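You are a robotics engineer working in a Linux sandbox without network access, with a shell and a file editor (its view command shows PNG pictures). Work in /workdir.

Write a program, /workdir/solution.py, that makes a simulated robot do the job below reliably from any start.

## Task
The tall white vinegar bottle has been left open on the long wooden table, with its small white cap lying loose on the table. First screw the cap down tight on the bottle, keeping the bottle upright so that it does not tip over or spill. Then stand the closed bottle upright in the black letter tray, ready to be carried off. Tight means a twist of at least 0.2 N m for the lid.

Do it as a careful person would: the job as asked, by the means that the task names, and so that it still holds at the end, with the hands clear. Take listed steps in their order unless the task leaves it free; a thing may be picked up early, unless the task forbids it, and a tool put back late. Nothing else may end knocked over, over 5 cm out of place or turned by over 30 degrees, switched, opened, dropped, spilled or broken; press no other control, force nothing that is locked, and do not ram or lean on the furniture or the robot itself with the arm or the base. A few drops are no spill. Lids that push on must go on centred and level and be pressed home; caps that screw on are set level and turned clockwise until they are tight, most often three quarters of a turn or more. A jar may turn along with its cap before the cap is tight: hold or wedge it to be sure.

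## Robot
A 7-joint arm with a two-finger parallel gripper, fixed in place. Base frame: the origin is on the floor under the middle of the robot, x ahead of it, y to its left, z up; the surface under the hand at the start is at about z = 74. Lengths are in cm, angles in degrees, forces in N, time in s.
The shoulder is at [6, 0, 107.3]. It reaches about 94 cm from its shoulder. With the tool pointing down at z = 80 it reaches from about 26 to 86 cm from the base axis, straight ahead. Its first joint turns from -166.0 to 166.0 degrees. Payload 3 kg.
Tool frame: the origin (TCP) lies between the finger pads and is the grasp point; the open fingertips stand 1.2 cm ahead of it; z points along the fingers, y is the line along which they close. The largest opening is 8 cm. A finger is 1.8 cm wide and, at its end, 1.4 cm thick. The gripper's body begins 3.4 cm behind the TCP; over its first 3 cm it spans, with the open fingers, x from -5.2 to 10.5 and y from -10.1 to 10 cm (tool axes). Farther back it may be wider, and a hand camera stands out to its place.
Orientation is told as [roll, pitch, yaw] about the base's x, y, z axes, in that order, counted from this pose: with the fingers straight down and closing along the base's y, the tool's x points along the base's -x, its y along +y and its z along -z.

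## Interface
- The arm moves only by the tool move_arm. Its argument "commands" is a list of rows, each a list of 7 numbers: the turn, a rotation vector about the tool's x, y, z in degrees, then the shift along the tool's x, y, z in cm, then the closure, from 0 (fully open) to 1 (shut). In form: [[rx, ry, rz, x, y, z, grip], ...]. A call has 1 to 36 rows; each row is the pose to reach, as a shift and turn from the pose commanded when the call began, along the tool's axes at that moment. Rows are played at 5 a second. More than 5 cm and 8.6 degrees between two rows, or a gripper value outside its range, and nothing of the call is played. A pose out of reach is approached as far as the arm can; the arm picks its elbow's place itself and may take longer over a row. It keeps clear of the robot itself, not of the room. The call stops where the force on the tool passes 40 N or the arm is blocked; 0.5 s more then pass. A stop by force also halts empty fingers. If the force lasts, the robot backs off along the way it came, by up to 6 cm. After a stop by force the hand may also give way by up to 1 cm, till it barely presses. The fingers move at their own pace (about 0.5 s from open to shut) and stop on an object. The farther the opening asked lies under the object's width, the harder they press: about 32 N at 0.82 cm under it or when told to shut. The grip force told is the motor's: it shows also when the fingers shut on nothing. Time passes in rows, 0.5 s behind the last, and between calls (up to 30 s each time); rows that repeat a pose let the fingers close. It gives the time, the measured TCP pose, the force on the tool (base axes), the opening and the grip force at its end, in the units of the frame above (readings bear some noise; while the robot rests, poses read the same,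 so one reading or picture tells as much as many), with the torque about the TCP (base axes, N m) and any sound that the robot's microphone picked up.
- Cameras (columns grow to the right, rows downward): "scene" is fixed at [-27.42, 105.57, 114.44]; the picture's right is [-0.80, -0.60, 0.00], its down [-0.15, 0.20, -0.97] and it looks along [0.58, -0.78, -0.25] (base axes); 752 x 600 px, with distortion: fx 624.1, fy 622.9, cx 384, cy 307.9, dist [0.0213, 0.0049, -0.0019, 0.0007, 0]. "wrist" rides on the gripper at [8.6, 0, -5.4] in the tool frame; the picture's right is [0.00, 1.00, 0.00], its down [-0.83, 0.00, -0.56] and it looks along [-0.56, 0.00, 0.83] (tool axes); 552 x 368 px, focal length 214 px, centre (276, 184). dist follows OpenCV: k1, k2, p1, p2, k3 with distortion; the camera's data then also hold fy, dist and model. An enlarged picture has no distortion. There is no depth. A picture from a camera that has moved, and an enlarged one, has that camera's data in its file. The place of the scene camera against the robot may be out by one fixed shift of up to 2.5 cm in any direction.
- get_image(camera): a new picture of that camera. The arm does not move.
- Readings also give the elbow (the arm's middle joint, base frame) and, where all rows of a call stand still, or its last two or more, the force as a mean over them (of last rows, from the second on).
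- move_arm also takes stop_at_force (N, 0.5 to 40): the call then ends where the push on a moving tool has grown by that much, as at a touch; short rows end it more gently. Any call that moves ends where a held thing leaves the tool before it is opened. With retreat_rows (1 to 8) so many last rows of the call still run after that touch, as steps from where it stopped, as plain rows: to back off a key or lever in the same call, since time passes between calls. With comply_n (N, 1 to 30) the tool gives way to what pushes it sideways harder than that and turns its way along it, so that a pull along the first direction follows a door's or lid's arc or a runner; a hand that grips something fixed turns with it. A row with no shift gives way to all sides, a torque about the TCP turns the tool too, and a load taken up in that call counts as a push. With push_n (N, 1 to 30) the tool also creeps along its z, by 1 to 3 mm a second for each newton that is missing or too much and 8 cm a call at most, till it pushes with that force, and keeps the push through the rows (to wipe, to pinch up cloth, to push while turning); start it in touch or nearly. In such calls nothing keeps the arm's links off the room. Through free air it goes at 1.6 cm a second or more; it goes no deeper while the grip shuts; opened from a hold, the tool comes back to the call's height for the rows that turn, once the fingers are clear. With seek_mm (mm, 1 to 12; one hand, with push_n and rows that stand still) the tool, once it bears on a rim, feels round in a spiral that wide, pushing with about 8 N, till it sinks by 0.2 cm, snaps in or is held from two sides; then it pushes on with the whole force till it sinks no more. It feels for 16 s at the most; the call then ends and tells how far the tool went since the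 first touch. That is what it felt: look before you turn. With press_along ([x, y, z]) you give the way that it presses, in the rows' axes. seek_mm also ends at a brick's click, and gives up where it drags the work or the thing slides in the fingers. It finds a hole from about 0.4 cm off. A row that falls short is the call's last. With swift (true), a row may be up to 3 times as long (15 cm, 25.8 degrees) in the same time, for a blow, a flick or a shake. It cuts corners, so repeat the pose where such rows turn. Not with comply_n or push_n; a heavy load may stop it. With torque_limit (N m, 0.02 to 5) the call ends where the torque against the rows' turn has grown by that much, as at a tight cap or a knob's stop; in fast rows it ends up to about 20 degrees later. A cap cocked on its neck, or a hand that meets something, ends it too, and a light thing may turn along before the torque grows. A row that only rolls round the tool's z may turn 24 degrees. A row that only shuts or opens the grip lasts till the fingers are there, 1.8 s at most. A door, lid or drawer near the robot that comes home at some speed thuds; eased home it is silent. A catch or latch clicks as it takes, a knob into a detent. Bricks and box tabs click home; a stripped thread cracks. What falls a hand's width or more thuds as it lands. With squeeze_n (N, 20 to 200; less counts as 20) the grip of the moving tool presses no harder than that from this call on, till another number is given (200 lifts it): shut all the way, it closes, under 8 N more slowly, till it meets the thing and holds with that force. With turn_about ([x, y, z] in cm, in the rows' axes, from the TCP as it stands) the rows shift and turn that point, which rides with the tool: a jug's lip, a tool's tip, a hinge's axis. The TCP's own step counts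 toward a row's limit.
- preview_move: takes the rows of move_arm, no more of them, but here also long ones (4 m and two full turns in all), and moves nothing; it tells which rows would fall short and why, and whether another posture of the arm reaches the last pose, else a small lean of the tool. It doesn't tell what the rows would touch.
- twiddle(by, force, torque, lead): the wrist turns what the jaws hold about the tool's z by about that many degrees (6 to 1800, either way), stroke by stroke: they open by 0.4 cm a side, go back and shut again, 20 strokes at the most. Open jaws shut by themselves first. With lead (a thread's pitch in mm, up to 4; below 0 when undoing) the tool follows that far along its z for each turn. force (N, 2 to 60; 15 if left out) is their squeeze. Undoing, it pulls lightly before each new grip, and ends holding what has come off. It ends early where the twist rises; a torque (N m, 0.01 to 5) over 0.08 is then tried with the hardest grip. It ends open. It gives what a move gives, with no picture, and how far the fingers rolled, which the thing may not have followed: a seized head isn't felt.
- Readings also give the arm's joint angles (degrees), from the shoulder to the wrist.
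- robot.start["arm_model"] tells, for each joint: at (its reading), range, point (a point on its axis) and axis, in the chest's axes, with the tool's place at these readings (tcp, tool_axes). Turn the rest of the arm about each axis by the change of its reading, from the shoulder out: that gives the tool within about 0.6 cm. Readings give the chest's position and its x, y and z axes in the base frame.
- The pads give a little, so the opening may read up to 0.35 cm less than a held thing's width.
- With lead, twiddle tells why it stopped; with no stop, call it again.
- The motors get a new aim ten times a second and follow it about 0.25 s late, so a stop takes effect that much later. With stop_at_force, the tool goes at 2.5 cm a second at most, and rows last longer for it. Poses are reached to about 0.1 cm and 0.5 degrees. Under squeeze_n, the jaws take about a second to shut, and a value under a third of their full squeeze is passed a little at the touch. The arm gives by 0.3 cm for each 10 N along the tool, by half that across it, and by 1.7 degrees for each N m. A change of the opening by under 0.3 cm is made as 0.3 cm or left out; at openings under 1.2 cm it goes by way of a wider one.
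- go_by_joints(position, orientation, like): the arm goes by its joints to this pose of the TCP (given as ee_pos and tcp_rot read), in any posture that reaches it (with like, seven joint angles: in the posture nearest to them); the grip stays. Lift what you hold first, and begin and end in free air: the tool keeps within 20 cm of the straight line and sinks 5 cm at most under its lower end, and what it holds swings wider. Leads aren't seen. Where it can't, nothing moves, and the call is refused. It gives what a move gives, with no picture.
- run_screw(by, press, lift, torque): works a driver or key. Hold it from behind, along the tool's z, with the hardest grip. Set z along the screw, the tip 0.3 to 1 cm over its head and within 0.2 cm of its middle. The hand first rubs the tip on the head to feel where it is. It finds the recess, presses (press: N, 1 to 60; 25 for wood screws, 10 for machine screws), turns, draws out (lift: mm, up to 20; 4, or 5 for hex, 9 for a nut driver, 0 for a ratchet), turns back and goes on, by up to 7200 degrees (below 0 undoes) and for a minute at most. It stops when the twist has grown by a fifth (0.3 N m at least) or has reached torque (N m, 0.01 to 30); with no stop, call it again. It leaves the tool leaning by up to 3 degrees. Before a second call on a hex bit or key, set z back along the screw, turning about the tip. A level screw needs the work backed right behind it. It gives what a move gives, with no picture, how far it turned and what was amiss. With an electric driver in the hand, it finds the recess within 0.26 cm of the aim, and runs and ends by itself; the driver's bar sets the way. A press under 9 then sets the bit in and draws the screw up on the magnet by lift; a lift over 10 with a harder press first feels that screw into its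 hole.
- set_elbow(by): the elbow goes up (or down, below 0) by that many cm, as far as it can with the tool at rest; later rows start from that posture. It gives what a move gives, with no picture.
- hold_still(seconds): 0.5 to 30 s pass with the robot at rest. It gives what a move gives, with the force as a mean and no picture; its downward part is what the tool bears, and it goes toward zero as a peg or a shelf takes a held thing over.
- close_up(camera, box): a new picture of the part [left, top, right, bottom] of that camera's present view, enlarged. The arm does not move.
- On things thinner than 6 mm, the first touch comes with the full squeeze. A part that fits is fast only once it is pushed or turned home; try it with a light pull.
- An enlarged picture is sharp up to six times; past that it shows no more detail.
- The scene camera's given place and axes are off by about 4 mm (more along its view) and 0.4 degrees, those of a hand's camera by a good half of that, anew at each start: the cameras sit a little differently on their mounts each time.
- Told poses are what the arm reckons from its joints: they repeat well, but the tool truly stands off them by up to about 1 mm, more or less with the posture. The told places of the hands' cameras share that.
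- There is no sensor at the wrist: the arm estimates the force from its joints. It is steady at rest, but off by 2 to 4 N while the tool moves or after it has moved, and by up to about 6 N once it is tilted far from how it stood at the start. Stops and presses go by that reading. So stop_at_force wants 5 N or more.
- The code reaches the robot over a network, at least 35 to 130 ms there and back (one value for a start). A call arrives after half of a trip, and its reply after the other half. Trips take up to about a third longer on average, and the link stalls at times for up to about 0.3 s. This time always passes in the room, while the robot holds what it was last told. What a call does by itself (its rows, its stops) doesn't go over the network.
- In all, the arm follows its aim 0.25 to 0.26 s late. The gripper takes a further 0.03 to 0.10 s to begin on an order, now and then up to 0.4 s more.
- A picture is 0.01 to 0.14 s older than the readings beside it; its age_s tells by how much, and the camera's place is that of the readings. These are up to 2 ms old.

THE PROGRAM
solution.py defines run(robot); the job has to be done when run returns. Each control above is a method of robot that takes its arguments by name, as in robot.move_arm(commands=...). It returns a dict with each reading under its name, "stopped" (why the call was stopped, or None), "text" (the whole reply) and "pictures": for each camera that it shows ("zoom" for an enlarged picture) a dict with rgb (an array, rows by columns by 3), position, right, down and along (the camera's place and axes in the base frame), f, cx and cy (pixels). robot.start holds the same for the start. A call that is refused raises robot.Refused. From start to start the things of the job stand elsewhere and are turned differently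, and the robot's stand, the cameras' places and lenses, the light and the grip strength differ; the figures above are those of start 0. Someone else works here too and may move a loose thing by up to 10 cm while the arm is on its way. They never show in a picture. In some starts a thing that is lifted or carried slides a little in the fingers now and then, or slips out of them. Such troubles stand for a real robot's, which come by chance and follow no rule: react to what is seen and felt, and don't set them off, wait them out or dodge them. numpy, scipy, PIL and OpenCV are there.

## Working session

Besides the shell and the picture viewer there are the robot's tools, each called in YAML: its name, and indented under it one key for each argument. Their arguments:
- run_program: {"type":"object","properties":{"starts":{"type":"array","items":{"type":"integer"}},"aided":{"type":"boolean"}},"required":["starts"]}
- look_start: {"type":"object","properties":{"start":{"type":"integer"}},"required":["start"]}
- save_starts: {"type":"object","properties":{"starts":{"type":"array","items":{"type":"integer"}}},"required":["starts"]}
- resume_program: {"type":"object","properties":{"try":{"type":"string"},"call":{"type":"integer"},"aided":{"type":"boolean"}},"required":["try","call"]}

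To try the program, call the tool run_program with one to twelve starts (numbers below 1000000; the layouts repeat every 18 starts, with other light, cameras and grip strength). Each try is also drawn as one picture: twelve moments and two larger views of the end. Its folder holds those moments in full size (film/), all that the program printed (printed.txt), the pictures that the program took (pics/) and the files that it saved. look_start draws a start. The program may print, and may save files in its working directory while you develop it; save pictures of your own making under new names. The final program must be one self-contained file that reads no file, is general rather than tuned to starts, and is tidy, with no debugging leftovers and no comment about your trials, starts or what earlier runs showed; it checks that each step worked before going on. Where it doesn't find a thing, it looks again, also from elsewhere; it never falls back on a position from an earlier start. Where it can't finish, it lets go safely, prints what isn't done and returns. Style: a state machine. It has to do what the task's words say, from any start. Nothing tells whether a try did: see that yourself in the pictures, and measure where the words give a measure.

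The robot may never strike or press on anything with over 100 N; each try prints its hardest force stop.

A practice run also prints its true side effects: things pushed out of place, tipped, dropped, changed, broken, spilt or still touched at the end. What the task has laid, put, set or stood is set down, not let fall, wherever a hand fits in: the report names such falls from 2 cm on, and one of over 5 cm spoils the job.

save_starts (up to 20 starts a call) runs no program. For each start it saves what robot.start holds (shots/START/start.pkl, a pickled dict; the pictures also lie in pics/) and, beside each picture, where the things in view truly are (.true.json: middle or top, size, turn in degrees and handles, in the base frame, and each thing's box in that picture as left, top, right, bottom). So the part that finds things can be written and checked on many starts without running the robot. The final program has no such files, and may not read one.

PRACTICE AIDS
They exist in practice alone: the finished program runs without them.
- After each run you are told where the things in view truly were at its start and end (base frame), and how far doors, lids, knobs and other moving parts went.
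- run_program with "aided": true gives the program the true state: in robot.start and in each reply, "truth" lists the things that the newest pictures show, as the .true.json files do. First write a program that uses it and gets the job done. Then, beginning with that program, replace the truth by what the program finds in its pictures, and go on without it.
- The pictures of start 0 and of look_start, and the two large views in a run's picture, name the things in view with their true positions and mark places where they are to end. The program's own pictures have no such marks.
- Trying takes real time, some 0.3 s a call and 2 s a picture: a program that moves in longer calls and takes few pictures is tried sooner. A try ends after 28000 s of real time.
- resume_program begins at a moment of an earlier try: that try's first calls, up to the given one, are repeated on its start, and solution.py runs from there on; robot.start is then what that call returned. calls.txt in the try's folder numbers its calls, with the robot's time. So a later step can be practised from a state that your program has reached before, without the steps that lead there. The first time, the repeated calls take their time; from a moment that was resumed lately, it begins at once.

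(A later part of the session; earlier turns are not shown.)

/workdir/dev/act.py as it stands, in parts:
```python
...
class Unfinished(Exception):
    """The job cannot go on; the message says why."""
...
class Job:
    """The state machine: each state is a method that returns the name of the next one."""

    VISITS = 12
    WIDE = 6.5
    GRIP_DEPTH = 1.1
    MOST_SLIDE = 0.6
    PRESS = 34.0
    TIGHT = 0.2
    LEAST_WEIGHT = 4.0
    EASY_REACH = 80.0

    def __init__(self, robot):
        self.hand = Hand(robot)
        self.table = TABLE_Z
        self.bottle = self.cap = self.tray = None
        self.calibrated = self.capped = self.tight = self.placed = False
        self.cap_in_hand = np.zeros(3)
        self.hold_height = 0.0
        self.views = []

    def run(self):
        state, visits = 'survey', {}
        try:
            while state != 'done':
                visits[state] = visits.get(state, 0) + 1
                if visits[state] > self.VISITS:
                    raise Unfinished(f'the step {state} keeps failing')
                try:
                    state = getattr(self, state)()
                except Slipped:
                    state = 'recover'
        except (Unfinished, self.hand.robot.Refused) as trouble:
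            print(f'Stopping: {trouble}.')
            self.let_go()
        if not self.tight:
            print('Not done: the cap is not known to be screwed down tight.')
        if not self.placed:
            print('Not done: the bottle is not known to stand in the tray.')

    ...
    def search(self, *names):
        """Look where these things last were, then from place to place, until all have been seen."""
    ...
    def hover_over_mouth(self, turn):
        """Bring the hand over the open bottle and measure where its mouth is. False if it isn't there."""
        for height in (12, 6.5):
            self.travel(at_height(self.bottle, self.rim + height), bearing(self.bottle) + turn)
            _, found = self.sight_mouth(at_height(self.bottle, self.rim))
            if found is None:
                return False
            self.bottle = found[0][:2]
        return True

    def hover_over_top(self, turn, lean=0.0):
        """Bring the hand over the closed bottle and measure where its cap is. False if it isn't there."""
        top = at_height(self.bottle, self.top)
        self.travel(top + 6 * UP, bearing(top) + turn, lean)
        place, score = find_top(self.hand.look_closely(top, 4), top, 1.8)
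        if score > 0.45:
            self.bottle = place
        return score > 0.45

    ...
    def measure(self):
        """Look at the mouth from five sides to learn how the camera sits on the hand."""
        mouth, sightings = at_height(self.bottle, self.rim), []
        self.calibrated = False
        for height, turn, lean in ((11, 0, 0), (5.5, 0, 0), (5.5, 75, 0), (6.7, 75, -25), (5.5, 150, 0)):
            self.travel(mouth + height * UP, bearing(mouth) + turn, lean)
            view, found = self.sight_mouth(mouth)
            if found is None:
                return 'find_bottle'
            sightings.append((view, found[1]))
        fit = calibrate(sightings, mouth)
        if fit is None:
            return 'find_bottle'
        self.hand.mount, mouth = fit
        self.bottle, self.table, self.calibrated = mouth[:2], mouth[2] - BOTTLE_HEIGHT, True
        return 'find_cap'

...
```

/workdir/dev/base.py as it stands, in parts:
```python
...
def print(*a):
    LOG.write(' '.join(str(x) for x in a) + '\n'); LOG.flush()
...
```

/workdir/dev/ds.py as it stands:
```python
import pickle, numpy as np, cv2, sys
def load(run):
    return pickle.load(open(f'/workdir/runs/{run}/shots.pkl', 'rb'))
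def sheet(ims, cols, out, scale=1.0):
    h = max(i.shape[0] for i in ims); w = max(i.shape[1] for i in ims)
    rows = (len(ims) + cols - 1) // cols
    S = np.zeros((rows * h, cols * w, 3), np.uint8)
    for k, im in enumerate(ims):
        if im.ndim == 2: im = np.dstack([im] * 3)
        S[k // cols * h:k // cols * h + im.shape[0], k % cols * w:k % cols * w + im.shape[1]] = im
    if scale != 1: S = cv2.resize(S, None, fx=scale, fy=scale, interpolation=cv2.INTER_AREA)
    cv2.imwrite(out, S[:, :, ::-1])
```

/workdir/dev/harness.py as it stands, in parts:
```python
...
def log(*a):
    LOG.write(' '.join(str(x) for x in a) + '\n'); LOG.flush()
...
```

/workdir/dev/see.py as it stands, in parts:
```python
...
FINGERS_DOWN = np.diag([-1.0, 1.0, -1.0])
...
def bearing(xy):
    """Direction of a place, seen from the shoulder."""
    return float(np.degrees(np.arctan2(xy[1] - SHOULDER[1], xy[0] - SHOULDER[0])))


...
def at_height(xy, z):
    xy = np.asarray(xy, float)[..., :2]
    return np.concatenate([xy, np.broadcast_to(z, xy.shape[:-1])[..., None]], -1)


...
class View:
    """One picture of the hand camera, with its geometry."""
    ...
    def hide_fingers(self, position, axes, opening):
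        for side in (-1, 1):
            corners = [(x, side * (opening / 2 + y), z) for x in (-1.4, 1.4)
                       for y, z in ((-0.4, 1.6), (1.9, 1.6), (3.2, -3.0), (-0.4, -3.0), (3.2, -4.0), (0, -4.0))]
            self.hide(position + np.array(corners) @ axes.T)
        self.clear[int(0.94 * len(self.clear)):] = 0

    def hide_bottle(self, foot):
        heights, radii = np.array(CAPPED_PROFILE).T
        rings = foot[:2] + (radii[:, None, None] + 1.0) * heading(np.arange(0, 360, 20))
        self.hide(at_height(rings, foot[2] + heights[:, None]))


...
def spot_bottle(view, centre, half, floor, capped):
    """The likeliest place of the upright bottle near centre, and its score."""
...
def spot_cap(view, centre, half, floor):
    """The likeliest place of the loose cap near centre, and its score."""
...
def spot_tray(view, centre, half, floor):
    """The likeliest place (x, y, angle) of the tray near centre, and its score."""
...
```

```bash
cd /workdir/dev && cat > m7.py <<'EOF'
import glob, os, numpy as np, sys, pickle, time
from ds import load
from scipy.spatial.transform import Rotation
exec(open('see.py').read())
np.set_printoptions(precision=2,suppress=True,linewidth=200)
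B=[];C=[];Tr=[]
for d in sorted(glob.glob('/workdir/runs/0*_start*')):
    run=os.path.basename(d)
    if int(run[:3])<19 or not os.path.exists(d+'/shots.pkl'): continue
    S=load(run); k=0; out=''
    for s in S:
        if s['name']!='get_image' or s.get('told') is None or not s['truth'] or s['state'] not in('survey','find_cap','review'): continue
        k+=1
        if k>9: break
        T={t['name']:t for t in s['truth']}
        v=View(s['pic'],s['told'],s['mount']); pos=np.array(s['last']['ee_pos']); ax=Rotation.from_euler('xyz', s['last']['tcp_rot'], degrees=True).as_matrix() @ FINGERS_DOWN
        v.hide_fingers(pos,ax,s['last']['opening'])
        capped=s['state']=='review'
        def ev(name,found,tol):
            p,sc=found
            ok=p is not None and name in T and np.linalg.norm(p[:2]-T[name]['centre'][:2])<tol
            return (sc,ok)
        b=spot_bottle(v,pos,55,s['table'],capped); B.append((run,s['n'],*ev('white vinegar bottle',b,1.5)))
        if not capped: C.append((run,s['n'],*ev('lid',spot_cap(v,pos,55,s['table']),1.5)))
        if b[1]>0.78: v.hide_bottle(at_height(b[0],s['table']))
        Tr.append((run,s['n'],*ev('outgoing tray',spot_tray(v,pos,60,s['table']),2.0)))
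for n,X in (('bottle',B),('cap',C),('tray',Tr)):
    good=sorted(round(x[2],2) for x in X if x[3]); bad=sorted((round(x[2],2),x[0],x[1]) for x in X if not x[3])[::-1]
    print(n,len(good),good[:14],'| bad',len(bad),bad[:4])
EOF
time python3 m7.py
```

```text
bottle 172 [0.62, 0.63, 0.63, 0.64, 0.75, 0.79, 0.83, 0.85, 0.87, 0.87, 0.87, 0.87, 0.88, 0.88] | bad 8 [(0.68, '019_start41', 113), (0.59, '020_start50', 10), (0.58, '020_start42', 6), (0.57, '020_start43', 137)]
cap 0 [] | bad 116 [(0.96, '020_start52', 23), (0.96, '020_start52', 10), (0.96, '020_start52', 8), (0.96, '020_start52', 4)]
tray 150 [np.float64(0.4), np.float64(0.41), np.float64(0.41), np.float64(0.42), np.float64(0.42), np.float64(0.43), np.float64(0.48), np.float64(0.53), np.float64(0.53), np.float64(0.54), np.float64(0.54), np.float64(0.55), np.float64(0.55), np.float64(0.56)] | bad 30 [(np.float64(0.63), '020_start52', 2), (np.float64(0.61), '020_start52', 4), (np.float64(0.6), '020_start42', 4), (np.float64(0.6), '020_start42', 2)]
real	1m51.406s
user	1m51.018s
sys	0m0.632s
```

```bash
cd /workdir/dev && grep -m6 -E "get_image|END survey" ../runs/020_start52/log.txt | cut -c1-200; grep -m3 -A8 "STATE pick_cap" ../runs/020_start52/log.txt | grep close_up | cut -c1-200
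```

```text
  2 get_image  B[24.7, 34.3, 86.6] y29 t0 T[18.9, 76.2, 77.0] y-45 t0
  4 get_image  B[24.7, 34.3, 86.6] y29 t0 T[18.9, 76.2, 77.0] y-45 t0
  6 get_image  B[24.7, 34.3, 86.6] y29 t0 T[18.9, 76.2, 77.0] y-45 t0
  8 get_image  B[24.7, 34.3, 86.6] y29 t0 T[18.9, 76.2, 77.0] y-45 t0
  10 get_image  B[24.7, 34.3, 86.6] y29 t0 T[18.9, 76.2, 77.0] y-45 t0
  END survey -> measure bottle [24.32 34.38] cap [46.21 28.74] tray [17.79 76.8  45.48] table 74.0
  27 close_up  B[24.7, 34.3, 86.6] y29 t0 L[46.7, 28.3, 74.8] y-45 t0 T[18.9, 76.2, 77.0] y-45 t0 rel -74
  29 close_up  B[24.7, 34.3, 86.6] y29 t0 L[46.7, 28.3, 74.8] y-45 t0 T[18.9, 76.2, 77.0] y-45 t0 rel -74
  31 close_up  B[24.7, 34.3, 86.6] y29 t0 L[46.7, 28.3, 74.8] y-45 t0 T[18.9, 76.2, 77.0] y-45 t0 rel -74
```

```bash
cd /workdir && python3 -c "
import pickle,glob
s=pickle.load(open(sorted(glob.glob('shots/*/start.pkl'))[0],'rb'))
m=s['arm_model']
print(m if not isinstance(m,dict) else {k:(v if k!='joints' else [(j['at'],j['range']) for j in v]) for k,v in m.items()})
" | cut -c1-900; grep -h -o "q7=[-0-9.]*" runs/020_*/log.txt | cut -d= -f2 | sort -n | sed -n '1p;$p'
```

```text
{'at': [22.37, -21.81, 2.62, 128.08, 1.02, 73.7, 24.53], 'range': [[-164.0, 164.0], [-99.0, 99.0], [-164.0, 164.0], [6.0, 174.0], [-164.0, 164.0], [-33.0, 179.0], [-209.0, 119.0]], 'point': [[6.0, 0.0, 0.0], [6.0, 0.0, 0.0], [-4.86, -4.47, 29.34], [2.07, -1.21, 32.4], [37.65, 15.18, 29.55], [37.65, 15.18, 29.55], [45.66, 18.83, 18.85]], 'axis': [[0.0, 0.0, 1.0], [-0.3806, 0.9248, 0.0], [-0.3436, -0.1414, 0.9284], [-0.4194, 0.9076, -0.017], [0.8733, 0.3983, -0.2805], [-0.4149, 0.9099, 0.0001], [0.0, 0.0001, -1.0]], 'slides': [False, False, False, False, False, False, False], 'tcp': [45.66, 18.83, 8.85], 'tool_axes': [[-1.0, 0.0002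, 0.0], [0.0002, 1.0, 0.0001], [0.0, 0.0001, -1.0]]}
-161.1
101.9
```

```bash
cd /workdir/dev && cp act.py act_v3.py && python3 - <<'EOF'
s=open('act.py').read()
def rep(a,b):
    global s
    assert s.count(a)==1,(a,s.count(a))
    s=s.replace(a,b)
rep("""        self.hold_height = 0.0
        self.views = []
""","""        self.hold_height = 0.0
        self.retry_turn = 0
        self.views = []
""")
rep("""                    raise Unfinished(f'the step {state} keeps failing')
""","""                    raise Unfinished(f'the step {state} keeps failing')
                self.retry_turn = self.RETRY_TURNS[(visits[state] - 1) % len(self.RETRY_TURNS)]
""")
rep("""    \"\"\"The state machine: each state is a method that returns the name of the next one.\"\"\"

    VISITS = 12
""","""    \"\"\"The state machine: each state is a method that returns the name of the next one.

    A state that is entered again comes at the bottle with the hand turned a little, to see it from another side.
    \"\"\"

    VISITS = 12
    RETRY_TURNS = (0, 15, 30)
""")
rep("self.rim + height), bearing(self.bottle) + turn)","self.rim + height), bearing(self.bottle) + turn + self.retry_turn)")
rep("bearing(top) + turn, lean)","bearing(top) + turn + self.retry_turn, lean)")
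rep("bearing(mouth) + turn, lean)","bearing(mouth) + turn + self.retry_turn, lean)")
open('act.py','w').write(s)
EOF
cat see.py act.py harness.py > ../solution.py && python3 -c "import ast;ast.parse(open('../solution.py').read())" && awk 'length>120' see.py act.py
```

```text
(no output)
```

run_program:
  starts: [44,45,53,54,55,56,57,58,59,60,61,62]
  aided: true

```text
start 44: the program ran to its end; ended at 299 s after 189 calls; force stops 0; side effects: none; picture: runs/021_start44/film.png
truly, at the start (base frame, cm): white vinegar bottle middle [36.2, 36.3, 86.6], turned -54.0 degrees; outgoing tray middle [27.6, 78.4, 77.0], turned -45.0 degrees; lid middle [46.7, 28.3, 74.8], turned -45.0 degrees
truly, at the end (base frame, cm): white vinegar bottle middle [27.4, 77.3, 87.0], turned -148.0 degrees; outgoing tray middle [27.6, 78.4, 77.0], turned -45.0 degrees; lid middle [27.4, 77.3, 99.2], turned 129.0 degrees
make_room find_cap CAP lift_bottle carry set_down recover review PUT [0.26]

start 45: the program ran to its end; ended at 336 s after 204 calls; force stops 0; side effects: none; picture: runs/021_start45/film.png
truly, at the start (base frame, cm): white vinegar bottle middle [18.0, 33.5, 86.6], turned 36.0 degrees; outgoing tray middle [16.6, 73.9, 77.0], turned -45.0 degrees
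truly, at the end (base frame, cm): white vinegar bottle middle [16.8, 74.1, 87.0], turned 163.0 degrees; outgoing tray middle [16.6, 73.9, 77.0], turned -45.0 degrees; lid middle [16.8, 74.1, 99.2], turned 9.0 degrees
CAP PUT lift_bottle set_down review tighten review PUT [0.3  0.27]

start 53: the program ran to its end; ended at 247 s after 140 calls; force stops 0; side effects: none; picture: runs/021_start53/film.png
truly, at the start (base frame, cm): white vinegar bottle middle [36.9, 26.0, 86.6], turned -91.0 degrees; outgoing tray middle [18.9, 69.2, 77.0], turned -45.0 degrees
truly, at the end (base frame, cm): white vinegar bottle middle [19.5, 69.8, 87.0], turned -155.0 degrees; outgoing tray middle [18.9, 69.2, 77.0], turned -45.0 degrees; lid middle [19.5, 69.8, 99.2], turned 154.0 degrees
make_room find_cap CAP PUT [0.34]

start 54: the program ran to its end; ended at 202 s after 122 calls; force stops 0; side effects: none; picture: runs/021_start54/film.png
truly, at the start (base frame, cm): white vinegar bottle middle [12.3, 34.1, 86.6], turned -58.0 degrees; outgoing tray middle [14.3, 64.5, 77.0], turned -45.0 degrees
truly, at the end (base frame, cm): white vinegar bottle middle [14.4, 64.7, 87.0], turned -157.0 degrees; outgoing tray middle [14.3, 64.5, 77.0], turned -45.0 degrees; lid middle [14.4, 64.7, 99.2], turned 160.0 degrees
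CAP PUT [0.26]

start 55: the program ran to its end; ended at 233 s after 130 calls; force stops 0; side effects: none; picture: runs/021_start55/film.png
truly, at the start (base frame, cm): white vinegar bottle middle [29.5, 35.9, 86.6], turned 109.0 degrees; outgoing tray middle [17.6, 74.9, 77.0], turned -45.0 degrees
truly, at the end (base frame, cm): white vinegar bottle middle [17.5, 75.0, 87.0], turned 33.0 degrees; outgoing tray middle [17.6, 74.9, 77.0], turned -45.0 degrees; lid middle [17.5, 75.0, 99.2], turned 153.0 degrees
make_room find_cap CAP PUT [0.32]

start 56: the program ran to its end; ended at 260 s after 141 calls; force stops 0; side effects: none; picture: runs/021_start56/film.png
truly, at the start (base frame, cm): white vinegar bottle middle [36.8, 23.3, 86.6], turned -97.0 degrees; outgoing tray middle [25.0, 81.6, 77.0], turned -43.0 degrees
truly, at the end (base frame, cm): white vinegar bottle middle [23.7, 78.2, 87.0], turned -161.0 degrees; outgoing tray middle [25.0, 81.6, 77.0], turned -43.0 degrees; lid middle [23.7, 78.2, 99.2], turned 145.0 degrees
make_room find_cap CAP PUT [0.29]

start 57: the program ran to its end; ended at 294 s after 183 calls; force stops 0; side effects: none; picture: runs/021_start57/film.png
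truly, at the start (base frame, cm): white vinegar bottle middle [27.6, 30.5, 86.6], turned -51.0 degrees; outgoing tray middle [33.8, 77.3, 77.0], turned -51.0 degrees
truly, at the end (base frame, cm): white vinegar bottle middle [32.9, 75.6, 87.0], turned 96.0 degrees; outgoing tray middle [33.8, 77.3, 77.0], turned -51.0 degrees; lid middle [32.9, 75.6, 99.2], turned 13.0 degrees
truly, parts that move: label printer power button slides from 0 (shut) to 2 (open) mm: -0 at the start, -0 to -0 on the way, -0 at the end
pick_cap seat_cap run_down tighten tighten review PUT PUT [0.2  0.28]

start 58: the program ran to its end; ended at 305 s after 179 calls; force stops 0; side effects: none; picture: runs/021_start58/film.png
truly, at the start (base frame, cm): white vinegar bottle middle [31.5, 21.7, 86.6], turned 135.0 degrees; outgoing tray middle [32.5, 77.8, 77.0], turned -36.0 degrees
truly, at the end (base frame, cm): white vinegar bottle middle [31.9, 76.0, 87.0], turned 32.0 degrees; outgoing tray middle [32.5, 77.8, 77.0], turned -36.0 degrees; lid middle [31.9, 76.0, 99.2], turned 124.0 degrees
truly, parts that move: letter scale tare button slides from 0 (shut) to 2 (open) mm: -0 at the start, -0 to -0 on the way, -0 at the end; label printer print button slides from 0 (shut) to 2 (open) mm: -0 at the start, -0 to -0 on the way, -0 at the end; label printer lid turns from 0 (shut) to 100 (open) degrees: -0 at the start, -0 to -0 on the way, -0 at the end; label printer power button slides from 0 (shut) to 2 (open) mm: -0 at the start, -0 to -0 on the way, -0 at the end
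make_room recover regrip_cap find_cap make_room find_cap CAP PUT PUT [0.28]

start 59: the program ran to its end; ended at 273 s after 140 calls; force stops 0; side effects: none; picture: runs/021_start59/film.png
truly, at the start (base frame, cm): white vinegar bottle middle [48.2, 6.4, 86.6], turned 57.0 degrees; outgoing tray middle [22.6, 65.7, 77.0], turned -45.0 degrees
truly, at the end (base frame, cm): white vinegar bottle middle [23.0, 65.3, 87.0], turned 15.0 degrees; outgoing tray middle [22.6, 65.7, 77.0], turned -45.0 degrees; lid middle [23.0, 65.3, 99.2], turned 153.0 degrees
make_room find_cap CAP PUT [0.26]

start 60: the program ran to its end; ended at 306 s after 183 calls; force stops 0; side effects: none; picture: runs/021_start60/film.png
truly, at the start (base frame, cm): white vinegar bottle middle [36.6, 22.4, 86.6], turned 39.0 degrees; outgoing tray middle [25.6, 80.5, 77.0], turned -45.0 degrees
truly, at the end (base frame, cm): white vinegar bottle middle [24.5, 78.1, 87.0], turned -44.0 degrees; outgoing tray middle [25.6, 80.5, 77.0], turned -45.0 degrees; lid middle [24.5, 78.1, 99.2], turned 133.0 degrees
make_room find_cap make_room recover find_cap CAP PUT PUT [0.27]

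start 61: the program ran to its end; ended at 260 s after 137 calls; force stops 0; side effects: none; picture: runs/021_start61/film.png
truly, at the start (base frame, cm): white vinegar bottle middle [68.4, 27.6, 86.6], turned -64.0 degrees; outgoing tray middle [36.1, 79.2, 77.0], turned -45.0 degrees
truly, at the end (base frame, cm): white vinegar bottle middle [34.6, 75.1, 87.0], turned -122.0 degrees; outgoing tray middle [36.1, 79.2, 77.0], turned -45.0 degrees; lid middle [34.6, 75.1, 99.2], turned 147.0 degrees
truly, parts that move: label printer power button slides from 0 (shut) to 2 (open) mm: -0 at the start, -0 to -0 on the way, -0 at the end; label printer print button slides from 0 (shut) to 2 (open) mm: -0 at the start, -0 to -0 on the way, -0 at the end
make_room find_cap CAP PUT [0.31]

start 62: the program ran to its end; ended at 263 s after 159 calls; force stops 0; side effects: none; picture: runs/021_start62/film.png
truly, at the start (base frame, cm): white vinegar bottle middle [36.2, 36.3, 86.6], turned -54.0 degrees; outgoing tray middle [27.6, 78.4, 77.0], turned -45.0 degrees
truly, at the end (base frame, cm): white vinegar bottle middle [27.9, 77.2, 87.0], turned -146.0 degrees; outgoing tray middle [27.6, 78.4, 77.0], turned -45.0 degrees; lid middle [27.9, 77.2, 99.2], turned 145.0 degrees
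make_room find_cap make_room find_cap CAP PUT [0.32]
```

```bash
cd /workdir/dev && cat > chk.py <<'EOF'
import sys,glob,re
for d in sorted(glob.glob(f'/workdir/runs/{sys.argv[1]}_*')):
    L=open(d+'/log.txt').read().split('\n')
    st='';seat=None;out=[];tilt=0
    for l in L:
        if l.startswith('STATE'): st=l.split()[1]
        m=re.search(r'rel (-?\d+)',l)
        for t in re.findall(r'B\[[^\]]*\] y-?\d+ t(\d+)',l): tilt=max(tilt,int(t))
        if m:
            r=int(m.group(1))
            if st=='seat_cap': seat=r
            elif st in('tighten','review','lift_bottle') and seat is not None:
                v=(seat-r)%360
                if not out or abs(out[-1]-v)>1: out.append(v)
    snd=[l.split()[0] for l in L if 'thud' in l or 'sound' in l]
    print(d[-8:],out,'tilt',tilt,'sounds',snd)
EOF
python3 chk.py 021; sed -n '/STATE make_room/,/STATE pick_cap/p' ../runs/021_start60/log.txt | cut -c1-200 | head -70
```

```text
_start44 [248, 271] tilt 1 sounds []
_start45 [246, 270] tilt 2 sounds []
_start53 [249, 270] tilt 1 sounds []
_start54 [248, 270] tilt 0 sounds []
_start55 [246, 270] tilt 0 sounds []
_start56 [246, 270] tilt 0 sounds []
_start57 [246, 270] tilt 0 sounds []
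_start58 [247, 270] tilt 2 sounds []
_start59 [246, 270] tilt 1 sounds []
_start60 [246, 270] tilt 1 sounds []
_start61 [246, 270] tilt 1 sounds []
_start62 [246, 270] tilt 0 sounds []
STATE make_room
  21 t=35.5 n=8  p=[32.17, 32.64, 124.0] r=[0.0, 20.0, 51.6] F=[0.4, 0.9, -0.7] Mz=0.18 o=8.0 g=0.1 q7=-3.7 
  22 get_image  B[36.6, 22.4, 86.6] y39 t0 T[25.6, 80.5, 77.0] y-45 t0
  HELP overlook {'bottle', 'cap'}
  23 t=37.5 n=3  p=[32.19, 32.62, 124.0] r=[0.0, 20.0, 51.6] F=[0.4, 0.9, -0.7] Mz=0.17 o=6.5 g=0.0 q7=-3.7 
  24 t=39.7 n=8  p=[36.47, 22.26, 111.28] r=[0.1, 0.1, 36.0] F=[-1.6, 2.5, 0.6] Mz=-0.03 o=6.5 g=0.1 q7=-5.1 
  25 close_up  B[36.6, 22.4, 86.6] y39 t0 L[50.2, 24.8, 74.8] y-45 t0 T[25.6, 80.5, 77.0] y-45 t0 rel -84
  26 t=41.3 n=4  p=[36.65, 22.4, 105.8] r=[0.1, 0.1, 36.0] F=[-1.2, -0.2, 1.0] Mz=0.04 o=6.5 g=0.2 q7=-5.0 
  27 close_up  B[36.6, 22.4, 86.6] y39 t0 L[50.2, 24.8, 74.8] y-45 t0 T[25.6, 80.5, 77.0] y-45 t0 rel -84
  28 t=42.8 n=3  p=[36.58, 22.31, 101.92] r=[0.1, 0.1, 36.0] F=[-0.9, 1.0, 2.2] Mz=0.12 o=6.5 g=0.0 q7=-5.0 
  29 t=44.6 n=6  p=[36.63, 22.39, 99.15] r=[-0.2, -0.1, 36.0] F=[-0.3, -0.7, 0.4] Mz=0.1 o=6.5 g=0.1 q7=-4.6 
  30 t=45.8 n=3  p=[36.61, 22.25, 99.16] r=[-0.2, -0.1, 36.0] F=[-0.9, 1.6, -0.2] Mz=0.12 o=6.5 g=0.2 q7=-4.7 
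  31 t=47.0 n=3  p=[36.66, 22.39, 99.14] r=[0.3, -0.1, 36.0] F=[-1.7, 0.6, 1.6] Mz=0.14 o=6.5 g=0.2 q7=-5.1 
  32 t=48.1 n=3  p=[36.59, 22.31, 99.15] r=[-0.2, -0.1, 36.0] F=[-2.1, 1.7, 0.5] Mz=0.03 o=6.5 g=0.0 q7=-4.6 
  33 t=49.5 n=3  p=[36.59, 22.3, 99.15] r=[-0.2, -0.1, 36.0] F=[-2.2, 1.7, 0.5] Mz=0.07 o=2.99 g=22.1 q7=-4.7 
  34 t=51.1 n=5  p=[36.59, 22.28, 100.38] r=[-0.1, 0.1, 36.0] F=[-1.3, 1.5, -9.4] Mz=0.0 o=2.99 g=21.9 q7=-4.8 
  35 t=52.3 n=3  p=[36.58, 22.31, 100.41] r=[-0.1, 0.1, 36.0] F=[-1.0, 1.9, -10.1] Mz=-0.01 o=2.99 g=22.7 q7=-4.8 
  HELP lift_weighs True
  36 t=57.2 n=16 {'stop_at_force': 6} p=[32.18, 30.78, 100.39] r=[-0.1, 0.3, 49.3] F=[-3.4, 0.9, -7.6] Mz=0.16 o=2.99 g=21.5 q7=-5.8 stopped in row 10: the force on the tool changed by as much as was 
  37 t=59.4 n=13 {'stop_at_force': 6} p=[32.2, 30.77, 99.17] r=[-0.1, 0.3, 49.3] F=[-0.1, -0.2, -6.9] Mz=0.14 o=2.99 g=22.9 q7=-5.7 stopped in row 8: the force on the tool changed by as much as was as
  38 t=60.5 n=8 {'stop_at_force': 6} p=[32.22, 30.77, 99.17] r=[-0.1, 0.3, 49.3] F=[0.4, 0.2, -4.9] Mz=0.15 o=2.99 g=22.3 q7=-5.7 stopped in row 3: the force on the tool changed by as much as was aske
  39 t=61.9 n=3  p=[32.22, 30.77, 99.17] r=[-0.1, 0.3, 49.3] F=[-0.8, 0.8, -0.1] Mz=0.17 o=6.5 g=0.0 q7=-5.7 
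  40 t=64.9 n=12 {'stop_at_force': 7} p=[32.17, 30.78, 102.73] r=[-0.1, 0.3, 49.3] F=[-2.0, 0.8, -1.6] Mz=-0.04 o=6.5 g=0.1 q7=-6.1 
  END make_room -> find_cap bottle [32.22 30.77] cap [50.07 24.83] tray [25.46 80.84 43.77] table 73.99
STATE find_cap
  41 t=66.0 n=3  p=[32.15, 30.74, 105.28] r=[-0.1, 0.3, 49.3] F=[-1.0, 0.1, -0.7] Mz=0.19 o=6.5 g=0.0 q7=-6.3 
  42 t=68.9 n=11  p=[43.07, 20.76, 123.9] r=[0.2, 19.9, 29.3] F=[-1.9, 1.1, 0.0] Mz=0.05 o=6.5 g=0.0 q7=-1.2 
  43 get_image  B[32.2, 30.8, 86.6] y52 t0 T[25.6, 80.5, 77.0] y-45 t0
  HELP overlook {'bottle', 'tray', 'cap'}
  END find_cap -> make_room bottle [32.07 31.06] cap [50.17 24.77] tray [25.6  80.95 44.84] table 73.99
STATE make_room
  44 t=72.7 n=12  p=[24.82, 40.41, 123.96] r=[0.0, 19.8, 65.0] F=[-0.4, -0.8, -0.7] Mz=-0.04 o=6.5 g=0.0 q7=-2.7 
  45 get_image  B[32.2, 30.8, 86.6] y52 t0 T[25.6, 80.5, 77.0] y-45 t0
  HELP overlook {'bottle', 'cap'}
  46 t=74.6 n=3  p=[24.84, 40.39, 123.96] r=[0.0, 19.8, 65.0] F=[-0.5, -0.8, -0.7] Mz=-0.03 o=6.5 g=0.0 q7=-2.7 
  47 t=76.8 n=8  p=[32.2, 30.71, 111.4] r=[-0.1, 0.2, 64.7] F=[-2.1, 2.0, 2.4] Mz=0.17 o=6.5 g=0.0 q7=-21.5 
  48 close_up  B[32.2, 30.8, 86.6] y52 t0 L[50.2, 24.8, 74.8] y-45 t0 T[25.6, 80.5, 77.0] y-45 t0 rel -97
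  49 t=78.5 n=4  p=[32.17, 30.77, 105.77] r=[0.0, -0.2, 64.4] F=[-1.5, 1.4, 0.5] Mz=0.02 o=6.5 g=0.1 q7=-21.2 
  50 close_up  B[32.2, 30.8, 86.6] y52 t0 L[50.2, 24.8, 74.8] y-45 t0 T[25.6, 80.5, 77.0] y-45 t0 rel -97
  51 t=79.9 n=3  p=[32.21, 30.74, 101.92] r=[0.1, 0.0, 64.4] F=[-0.4, 2.3, 1.9] Mz=0.08 o=6.5 g=0.0 q7=-20.9 
  52 t=81.7 n=6  p=[32.29, 30.84, 99.15] r=[0.1, 0.0, 64.4] F=[-1.6, -0.4, 1.2] Mz=0.15 o=6.5 g=0.0 q7=-20.6 
  53 t=82.9 n=3  p=[32.2, 30.78, 99.18] r=[0.1, 0.0, 64.4] F=[0.9, 0.8, 0.2] Mz=0.09 o=6.5 g=0.0 q7=-20.6 
  54 t=84.5 n=3  p=[32.21, 30.77, 99.17] r=[0.1, 0.0, 64.4] F=[1.7, 0.6, 0.2] Mz=0.09 o=2.93 g=21.9 q7=-20.6 
  55 t=86.1 n=5  p=[32.2, 30.75, 100.38] r=[0.1, 0.1, 64.4] F=[-2.1, -0.1, -9.4] Mz=0.11 o=2.93 g=22.4 q7=-20.8 
  56 t=87.3 n=3  p=[32.2, 30.75, 100.37] r=[0.1, 0.1, 64.4] F=[-2.1, -0.1, -9.3] Mz=0.12 o=2.93 g=21.4 q7=-20.8 
  HELP lift_weighs True
  57 t=89.3 n=9 {'stop_at_force': 6} p=[30.72, 32.94, 100.54] r=[-0.1, 0.2, 62.3] F=[-1.8, 0.3, 3.3] Mz=0.03 o=2.87 g=0.1 q7=-15.5 stopped in row 4: the force on the tool changed by as much as was ask
  58 t=90.2 n=14 {'stop_at_force': 6} p=[30.74, 33.02, 100.54] r=[-0.1, 0.3, 62.3] F=[0.8, 0.6, 1.0] Mz=0.08 o=0.0 g=17.3 q7=-15.4 stopped in row 2: the force on the tool changed by as much as was ask
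STATE recover
  59 t=91.8 n=3  p=[30.76, 32.96, 100.53] r=[-0.1, 0.3, 62.3] F=[-1.0, 0.0, 1.2] Mz=0.11 o=6.5 g=0.1 q7=-15.5 
  60 t=94.8 n=12 {'stop_at_force': 7} p=[30.71, 32.94, 104.01] r=[-0.1, 0.3, 62.3] F=[-2.1, 0.8, -0.9] Mz=0.06 o=6.5 g=0.0 q7=-15.8 
  END recover -> find_cap bottle [32.24 30.79] cap [50.18 24.62] tray [25.6  80.95 44.84] table 73.99
STATE find_cap
  61 t=96.0 n=3  p=[30.72, 32.93, 105.33] r=[-0.1, 0.3, 62.3] F=[-0.2, 0.9, -1.8] Mz=0.0 o=6.5 g=0.1 q7=-16.0 
  62 t=98.8 n=11  p=[43.19, 20.72, 124.02] r=[0.1, 19.8, 29.0] F=[-0.8, 1.7, -1.7] Mz=0.04 o=6.5 g=0.1 q7=-1.2 
  63 get_image  B[30.5, 33.1, 86.6] y49 t0 T[25.6, 80.5, 77.0] y-45 t0
  HELP overlook {'bottle', 'tray', 'cap'}
  END find_cap -> pick_cap bottle [30.39 33.32] cap [50.03 24.73] tray [25.53 80.94 44.58] table 73.99
STATE pick_cap
```

```bash
cd /workdir/dev && sed -n '/STATE carry/,/STATE lift_bottle/p' ../runs/021_start44/log.txt | cut -c1-220 | head -32; sed -n '/STATE make_room/,/STATE pick_cap/p' ../runs/021_start62/log.txt | cut -c1-200 | head -32
```

```text
STATE carry
  HELP way_to_tray [(array([27.05, 47.82]), 2.0), (array([27.05, 47.82]), 4.0), (array([16.57, 58.27]), 4.0), (array([27.5 , 77.02]), 4.0)]
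  157 t=237.9 n=10 {'stop_at_force': 6} p=[30.96, 41.98, 101.1] r=[-0.4, -20.2, 59.5] F=[-0.4, 0.8, 5.2] Mz=0.12 o=3.33 g=0.1 q7=-3.1 stopped in row 4: the force on the tool changed by as much as was asked; the commanded
  158 get_image  B[31.2, 41.5, 86.7] y-149 t1 L[31.2, 41.4, 98.9] y128 t1 T[27.6, 78.4, 77.0] y-45 t0 rel -83
  HELP carries_well False slide 1.50
  END carry -> set_down bottle [31.89 40.34] cap [46.78 28.34] tray [27.85 78.08 45.09] table 74.13
STATE set_down
  159 t=238.8 n=15 {'stop_at_force': 6} p=[30.99, 41.98, 101.12] r=[-0.3, -20.1, 59.5] F=[-0.9, -0.8, 0.5] Mz=0.13 o=0.0 g=21.7 q7=-3.2 stopped in row 1: the force on the tool changed by as much as was asked; the command
STATE recover
  160 t=240.4 n=3  p=[30.93, 41.89, 101.13] r=[-0.1, -19.7, 59.4] F=[-0.9, -0.8, 0.1] Mz=0.1 o=6.5 g=0.1 q7=-3.6 
  161 t=243.4 n=12 {'stop_at_force': 7} p=[30.94, 41.86, 104.63] r=[-0.1, -19.7, 59.4] F=[-1.5, -1.0, -0.7] Mz=-0.07 o=6.5 g=0.1 q7=-4.0 
  END recover -> review bottle [30.99 41.98] cap [46.78 28.34] tray [27.85 78.08 45.09] table 74.13
STATE review
  162 t=245.7 n=9  p=[26.88, 35.05, 124.1] r=[0.1, 20.0, 59.3] F=[1.0, -1.6, -0.3] Mz=0.1 o=6.5 g=0.1 q7=-2.1 
  163 get_image  B[31.5, 41.6, 86.6] y-149 t0 L[31.5, 41.6, 98.8] y128 t0 T[27.6, 78.4, 77.0] y-45 t0 rel -83
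  HELP overlook {'bottle'}
  164 t=249.2 n=11  p=[22.19, 57.74, 124.11] r=[-0.1, 19.8, 74.4] F=[0.2, -1.3, 0.7] Mz=0.2 o=6.5 g=0.0 q7=4.6 
  165 get_image  B[31.5, 41.6, 86.6] y-149 t0 L[31.5, 41.6, 98.8] y128 t0 T[27.6, 78.4, 77.0] y-45 t0 rel -83
  HELP overlook {'bottle', 'tray'}
  END review -> lift_bottle bottle [31.59 41.54] cap [46.78 28.34] tray [27.8  78.07 45.03] table 74.13
STATE lift_bottle
STATE carry
  HELP way_to_tray [(array([26.97, 47.8 ]), 2.0), (array([26.97, 47.8 ]), 4.0), (array([16.5 , 58.26]), 4.0), (array([27.45, 77.01]), 4.0)]
  175 t=266.0 n=9 {'stop_at_force': 6} p=[26.97, 47.71, 100.9] r=[-0.1, -19.6, 66.9] F=[0.7, -1.2, -7.7] Mz=0.12 o=3.51 g=28.2 q7=-4.1 
  176 get_image  B[27.0, 47.8, 88.8] y-155 t0 L[27.0, 47.8, 101.1] y121 t0 T[27.6, 78.4, 77.0] y-45 t0 rel -84
  HELP carries_well True slide 0.15
  177 t=267.8 n=3 {'stop_at_force': 6} p=[26.95, 47.85, 102.81] r=[-0.1, -19.5, 65.9] F=[-1.3, -0.8, -8.7] Mz=-0.02 o=3.51 g=27.7 q7=-2.9 
  178 get_image  B[27.0, 47.9, 90.8] y-156 t0 L[27.0, 47.9, 103.0] y120 t0 T[27.6, 78.4, 77.0] y-45 t0 rel -84
  HELP carries_well True slide 0.15
  179 t=275.0 n=16 {'stop_at_force': 6} p=[16.49, 58.25, 102.87] r=[0.0, -19.7, 79.8] F=[0.5, -1.0, -7.7] Mz=0.05 o=3.51 g=27.7 q7=1.6 
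  180 get_image  B[16.5, 58.4, 90.8] y-142 t0 L[16.5, 58.3, 103.0] y134 t0 T[27.6, 78.4, 77.0] y-45 t0 rel -84
  HELP carries_well True slide 0.20
STATE make_room
  19 t=34.9 n=12  p=[27.45, 46.55, 123.91] r=[-0.2, 20.2, 64.8] F=[3.7, -0.6, 0.4] Mz=-0.1 o=8.0 g=0.1 q7=0.6 
  20 get_image  B[36.2, 36.3, 86.6] y-54 t0 T[27.6, 78.4, 77.0] y-45 t0
  HELP overlook {'cap', 'bottle', 'tray'}
  21 t=37.0 n=3  p=[27.46, 46.58, 123.93] r=[-0.1, 20.2, 64.8] F=[2.5, -0.3, -0.4] Mz=-0.22 o=6.5 g=0.1 q7=0.7 
  22 t=39.4 n=9  p=[36.3, 36.21, 111.26] r=[0.2, 0.1, 50.5] F=[0.8, 1.6, -0.6] Mz=-0.11 o=6.5 g=0.1 q7=1.3 
  23 close_up  B[36.2, 36.3, 86.6] y-54 t0 L[46.7, 28.3, 74.8] y-45 t0 T[27.6, 78.4, 77.0] y-45 t0 rel 9
  24 t=41.0 n=4  p=[36.17, 36.3, 105.76] r=[-0.1, -0.2, 50.0] F=[2.0, 1.4, 1.7] Mz=-0.16 o=6.5 g=0.1 q7=1.9 
  25 close_up  B[36.2, 36.3, 86.6] y-54 t0 L[46.7, 28.3, 74.8] y-45 t0 T[27.6, 78.4, 77.0] y-45 t0 rel 9
  26 t=42.4 n=3  p=[36.25, 36.4, 101.88] r=[-0.1, 0.0, 50.1] F=[0.6, 0.2, 0.5] Mz=-0.13 o=6.5 g=0.0 q7=1.5 
  27 t=44.1 n=6  p=[36.16, 36.34, 99.16] r=[-0.1, 0.0, 50.1] F=[1.0, -0.2, 1.6] Mz=0.09 o=6.5 g=0.1 q7=1.3 
  28 t=45.5 n=3  p=[36.17, 36.34, 99.15] r=[0.0, -0.1, 50.1] F=[1.2, 0.3, 1.6] Mz=0.09 o=2.9 g=35.3 q7=1.2 
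  29 t=47.0 n=5  p=[36.17, 36.31, 100.48] r=[-0.1, 0.0, 50.1] F=[1.1, 0.3, -11.1] Mz=-0.06 o=2.9 g=35.2 q7=1.3 
  30 t=48.2 n=3  p=[36.19, 36.32, 100.47] r=[-0.1, 0.0, 50.1] F=[1.2, 0.5, -11.4] Mz=-0.06 o=2.9 g=35.1 q7=1.3 
  HELP lift_weighs True
  31 t=50.5 n=7 {'stop_at_force': 6} p=[33.53, 38.59, 100.41] r=[0.0, 0.2, 54.5] F=[2.2, 1.2, -9.6] Mz=-0.14 o=2.9 g=34.8 q7=0.7 stopped in row 4: the force on the tool changed by as much as was asked
  32 t=52.0 n=13 {'stop_at_force': 6} p=[33.54, 38.6, 99.82] r=[0.0, 0.2, 54.5] F=[2.3, 1.3, -5.8] Mz=0.02 o=2.9 g=34.9 q7=0.7 stopped in row 5: the force on the tool changed by as much as was asked; 
  33 t=53.1 n=11 {'stop_at_force': 6} p=[33.55, 38.61, 99.82] r=[0.0, 0.2, 54.5] F=[2.2, 1.3, -5.1] Mz=0.01 o=2.9 g=34.4 q7=0.6 stopped in row 3: the force on the tool changed by as much as was asked;
  34 t=54.5 n=3  p=[33.55, 38.61, 99.82] r=[0.0, 0.2, 54.5] F=[2.6, 1.2, -0.4] Mz=0.02 o=6.5 g=0.0 q7=0.6 
  35 t=57.4 n=12 {'stop_at_force': 7} p=[33.56, 38.58, 103.35] r=[0.0, 0.2, 54.5] F=[-0.3, -0.2, -0.2] Mz=-0.21 o=6.5 g=0.1 q7=0.8 
  END make_room -> find_cap bottle [33.55 38.61] cap [46.64 28.19] tray [27.27 78.57 45.69] table 73.97
STATE find_cap
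  36 t=58.6 n=3  p=[33.54, 38.59, 105.27] r=[0.0, 0.2, 54.5] F=[-0.5, 0.6, -1.0] Mz=-0.18 o=6.5 g=0.0 q7=0.8 
  37 t=61.3 n=11  p=[40.04, 23.56, 123.91] r=[0.4, 19.8, 34.9] F=[-0.2, 0.1, -2.9] Mz=-0.32 o=6.5 g=0.1 q7=1.9 
  38 get_image  B[33.5, 38.4, 86.6] y-50 t0 T[27.6, 78.4, 77.0] y-45 t0
  HELP overlook {'cap', 'bottle', 'tray'}
  END find_cap -> make_room bottle [33.24 38.36] cap [46.37 28.09] tray [27.79 78.02 43.82] table 73.97
STATE make_room
  39 t=65.4 n=14  p=[23.86, 47.91, 123.83] r=[-0.4, 20.3, 69.1] F=[1.7, -0.8, -0.4] Mz=-0.17 o=6.5 g=0.0 q7=1.0 
  40 get_image  B[33.5, 38.4, 86.6] y-50 t0 T[27.6, 78.4, 77.0] y-45 t0
  HELP overlook {'cap', 'bottle', 'tray'}
  41 t=67.3 n=3  p=[23.89, 47.9, 123.83] r=[-0.4, 20.3, 69.0] F=[1.6, -0.9, -0.4] Mz=-0.16 o=6.5 g=0.1 q7=1.0 
```

View /workdir/runs/021_start58/film.png

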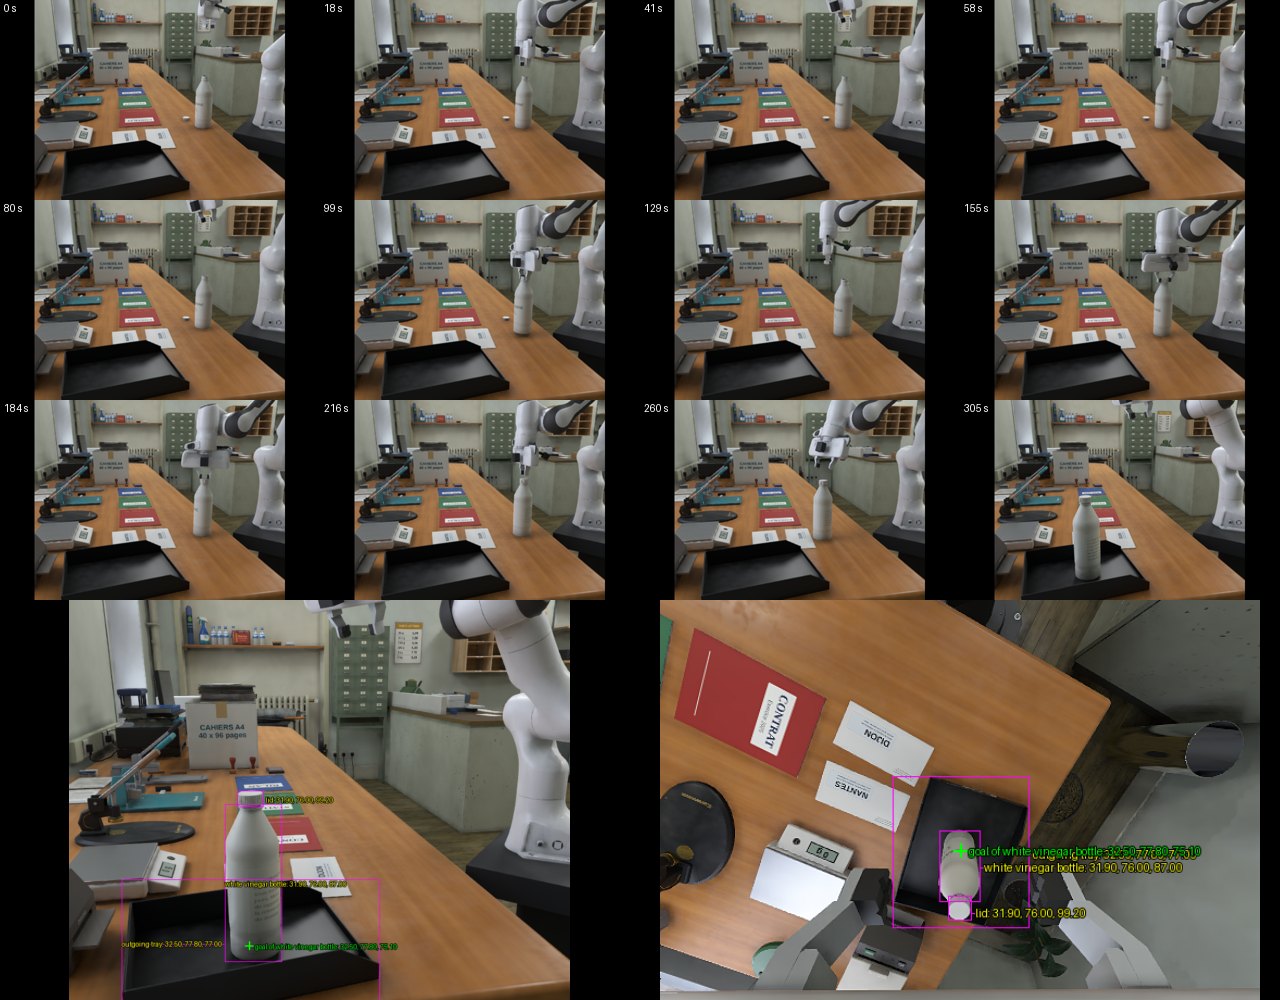

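```bash
cd /workdir/dev && for s in 45 57 58 60; do echo == $s; sed -n '/STATE lift_bottle/,$p' ../runs/021_start$s/log.txt | grep -E "HELP (carries|lift_w)|stop_at_force': 6.*stopped|STATE (carry|set_down)" | cut -c1-150 | head -14; done
```

```text
== 45
  HELP lift_weighs True
  HELP carries_well True slide 0.10
STATE carry
  112 t=184.1 n=12 {'stop_at_force': 6} p=[17.18, 37.92, 100.85] r=[-0.1, -20.1, 73.2] F=[-0.1, -0.9, 0.7] Mz=-0.11 o=3.86 g=1.2 q7=-5.1 stopped in ro
  HELP carries_well False slide 2.50
STATE set_down
  114 t=185.2 n=14 {'stop_at_force': 6} p=[17.15, 37.94, 100.83] r=[0.0, -20.0, 73.2] F=[0.2, -0.1, -0.1] Mz=-0.16 o=3.4 g=45.1 q7=-5.1 stopped in row
  HELP lift_weighs False
STATE set_down
  129 t=210.2 n=14 {'stop_at_force': 6} p=[17.83, 37.61, 100.79] r=[-0.2, -20.1, 87.9] F=[1.3, -2.7, 0.3] Mz=0.03 o=3.29 g=45.3 q7=-28.0 stopped in ro
  141 t=233.7 n=6 {'stop_at_force': 6} p=[17.89, 37.72, 100.84] r=[0.2, -0.1, -172.1] F=[-0.2, 0.2, 1.2] Mz=-0.05 o=2.24 g=0.1 q7=-117.7 stopped in ro
  142 t=234.8 n=3 {'stop_at_force': 6} p=[17.9, 37.75, 100.84] r=[0.2, -0.1, -172.1] F=[-0.1, 0.0, 0.8] Mz=-0.03 o=2.24 g=0.1 q7=-117.7 stopped in row
  HELP lift_weighs True
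  HELP carries_well True slide 0.05
== 57
  HELP lift_weighs True
  HELP carries_well True slide 0.05
STATE carry
  HELP carries_well True slide 0.05
  148 t=230.8 n=4 {'stop_at_force': 6} p=[29.72, 47.32, 101.07] r=[-0.3, -20.0, 63.7] F=[0.9, 1.8, -7.0] Mz=-0.06 o=3.54 g=40.7 q7=-0.8 stopped in row
  HELP carries_well True slide 0.05
STATE set_down
  150 t=234.2 n=16 {'stop_at_force': 6} p=[29.73, 47.33, 98.48] r=[-0.3, -20.0, 63.7] F=[0.3, 0.1, -5.6] Mz=-0.15 o=3.54 g=40.6 q7=-0.4 stopped in row
  151 t=235.4 n=6 {'stop_at_force': 6} p=[29.73, 47.34, 98.48] r=[-0.3, -20.0, 63.7] F=[-0.3, 1.0, -4.6] Mz=-0.02 o=3.54 g=41.3 q7=-0.4 stopped in row
  HELP lift_weighs True
  HELP carries_well True slide 0.10
STATE carry
  HELP carries_well True slide 0.10
  HELP carries_well True slide 0.10
== 58
  HELP lift_weighs True
  HELP carries_well True slide -0.05
STATE carry
  147 t=244.2 n=20 {'stop_at_force': 6} p=[32.11, 39.97, 100.49] r=[0.1, -20.0, 56.3] F=[1.0, 0.5, 1.6] Mz=-0.13 o=4.14 g=0.7 q7=-7.7 stopped in row 1
  HELP carries_well False slide 1.90
STATE set_down
  149 t=245.4 n=13 {'stop_at_force': 6} p=[32.15, 40.01, 100.49] r=[0.4, -20.0, 56.2] F=[0.4, 0.2, 1.3] Mz=-0.04 o=3.44 g=30.8 q7=-8.1 stopped in row 
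  HELP lift_weighs True
  HELP carries_well True slide 0.00
STATE carry
  HELP carries_well True slide 0.00
  HELP carries_well True slide 0.00
  HELP carries_well True slide 0.00
  HELP carries_well True slide 0.05
== 60
  HELP lift_weighs True
  HELP carries_well True slide 0.10
STATE carry
  HELP carries_well True slide 0.10
  HELP carries_well True slide 0.10
  150 t=244.0 n=16 {'stop_at_force': 6} p=[23.78, 50.91, 102.62] r=[0.5, -19.8, 70.6] F=[0.6, 0.1, -8.0] Mz=0.09 o=3.51 g=21.7 q7=-5.9 stopped in row 
  HELP carries_well True slide 0.10
STATE set_down
  152 t=248.7 n=22 {'stop_at_force': 6} p=[23.79, 50.9, 98.65] r=[0.4, -19.8, 70.6] F=[-0.5, 0.9, -5.0] Mz=0.19 o=3.51 g=21.9 q7=-2.5 stopped in row 1
  153 t=249.8 n=6 {'stop_at_force': 6} p=[23.81, 50.91, 98.65] r=[0.5, -19.8, 70.6] F=[-0.8, -0.4, -4.8] Mz=0.17 o=3.51 g=21.9 q7=-2.5 stopped in row 
  HELP lift_weighs True
  HELP carries_well True slide 0.05
STATE carry
  HELP carries_well True slide 0.05
```

```bash
cd /workdir && ls shots | head -30 | tr '\n' ' '; ls shots/0 shots/0/pics 2>/dev/null; python3 -c "
import json,glob
f=sorted(glob.glob('shots/*/pics/*scene*.true.json'))[0]
d=json.load(open(f))
d=d if isinstance(d,list) else d.get('things',d)
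for t in d: print({k:t[k] for k in t if k in('name','centre','top','size','yaw')})
" | cut -c1-170 | head -40
```

```text
0 1 10 11 12 13 14 15 16 17 2 3 4 5 6 7 8 9 shots/0:
pics
start.pkl

shots/0/pics:
000_scene.json
000_scene.png
000_scene.true.json
000_wrist.json
000_wrist.png
000_wrist.true.json
{'name': 'white vinegar bottle', 'centre': [12.3, 34.1, 86.6], 'size': [8.0, 8.0, 25.3], 'yaw': -58.0}
{'name': 'outgoing tray', 'centre': [14.3, 64.5, 77.0], 'size': [25.6, 34.0, 6.0], 'yaw': -45.0}
{'name': 'lid', 'centre': [43.1, 17.7, 74.8], 'size': [3.6, 3.6, 1.6], 'yaw': -45.0}
{'name': 'contract', 'centre': [55.3, 27.0, 74.2], 'size': [21.0, 29.7, 0.4], 'yaw': 43.0}
```

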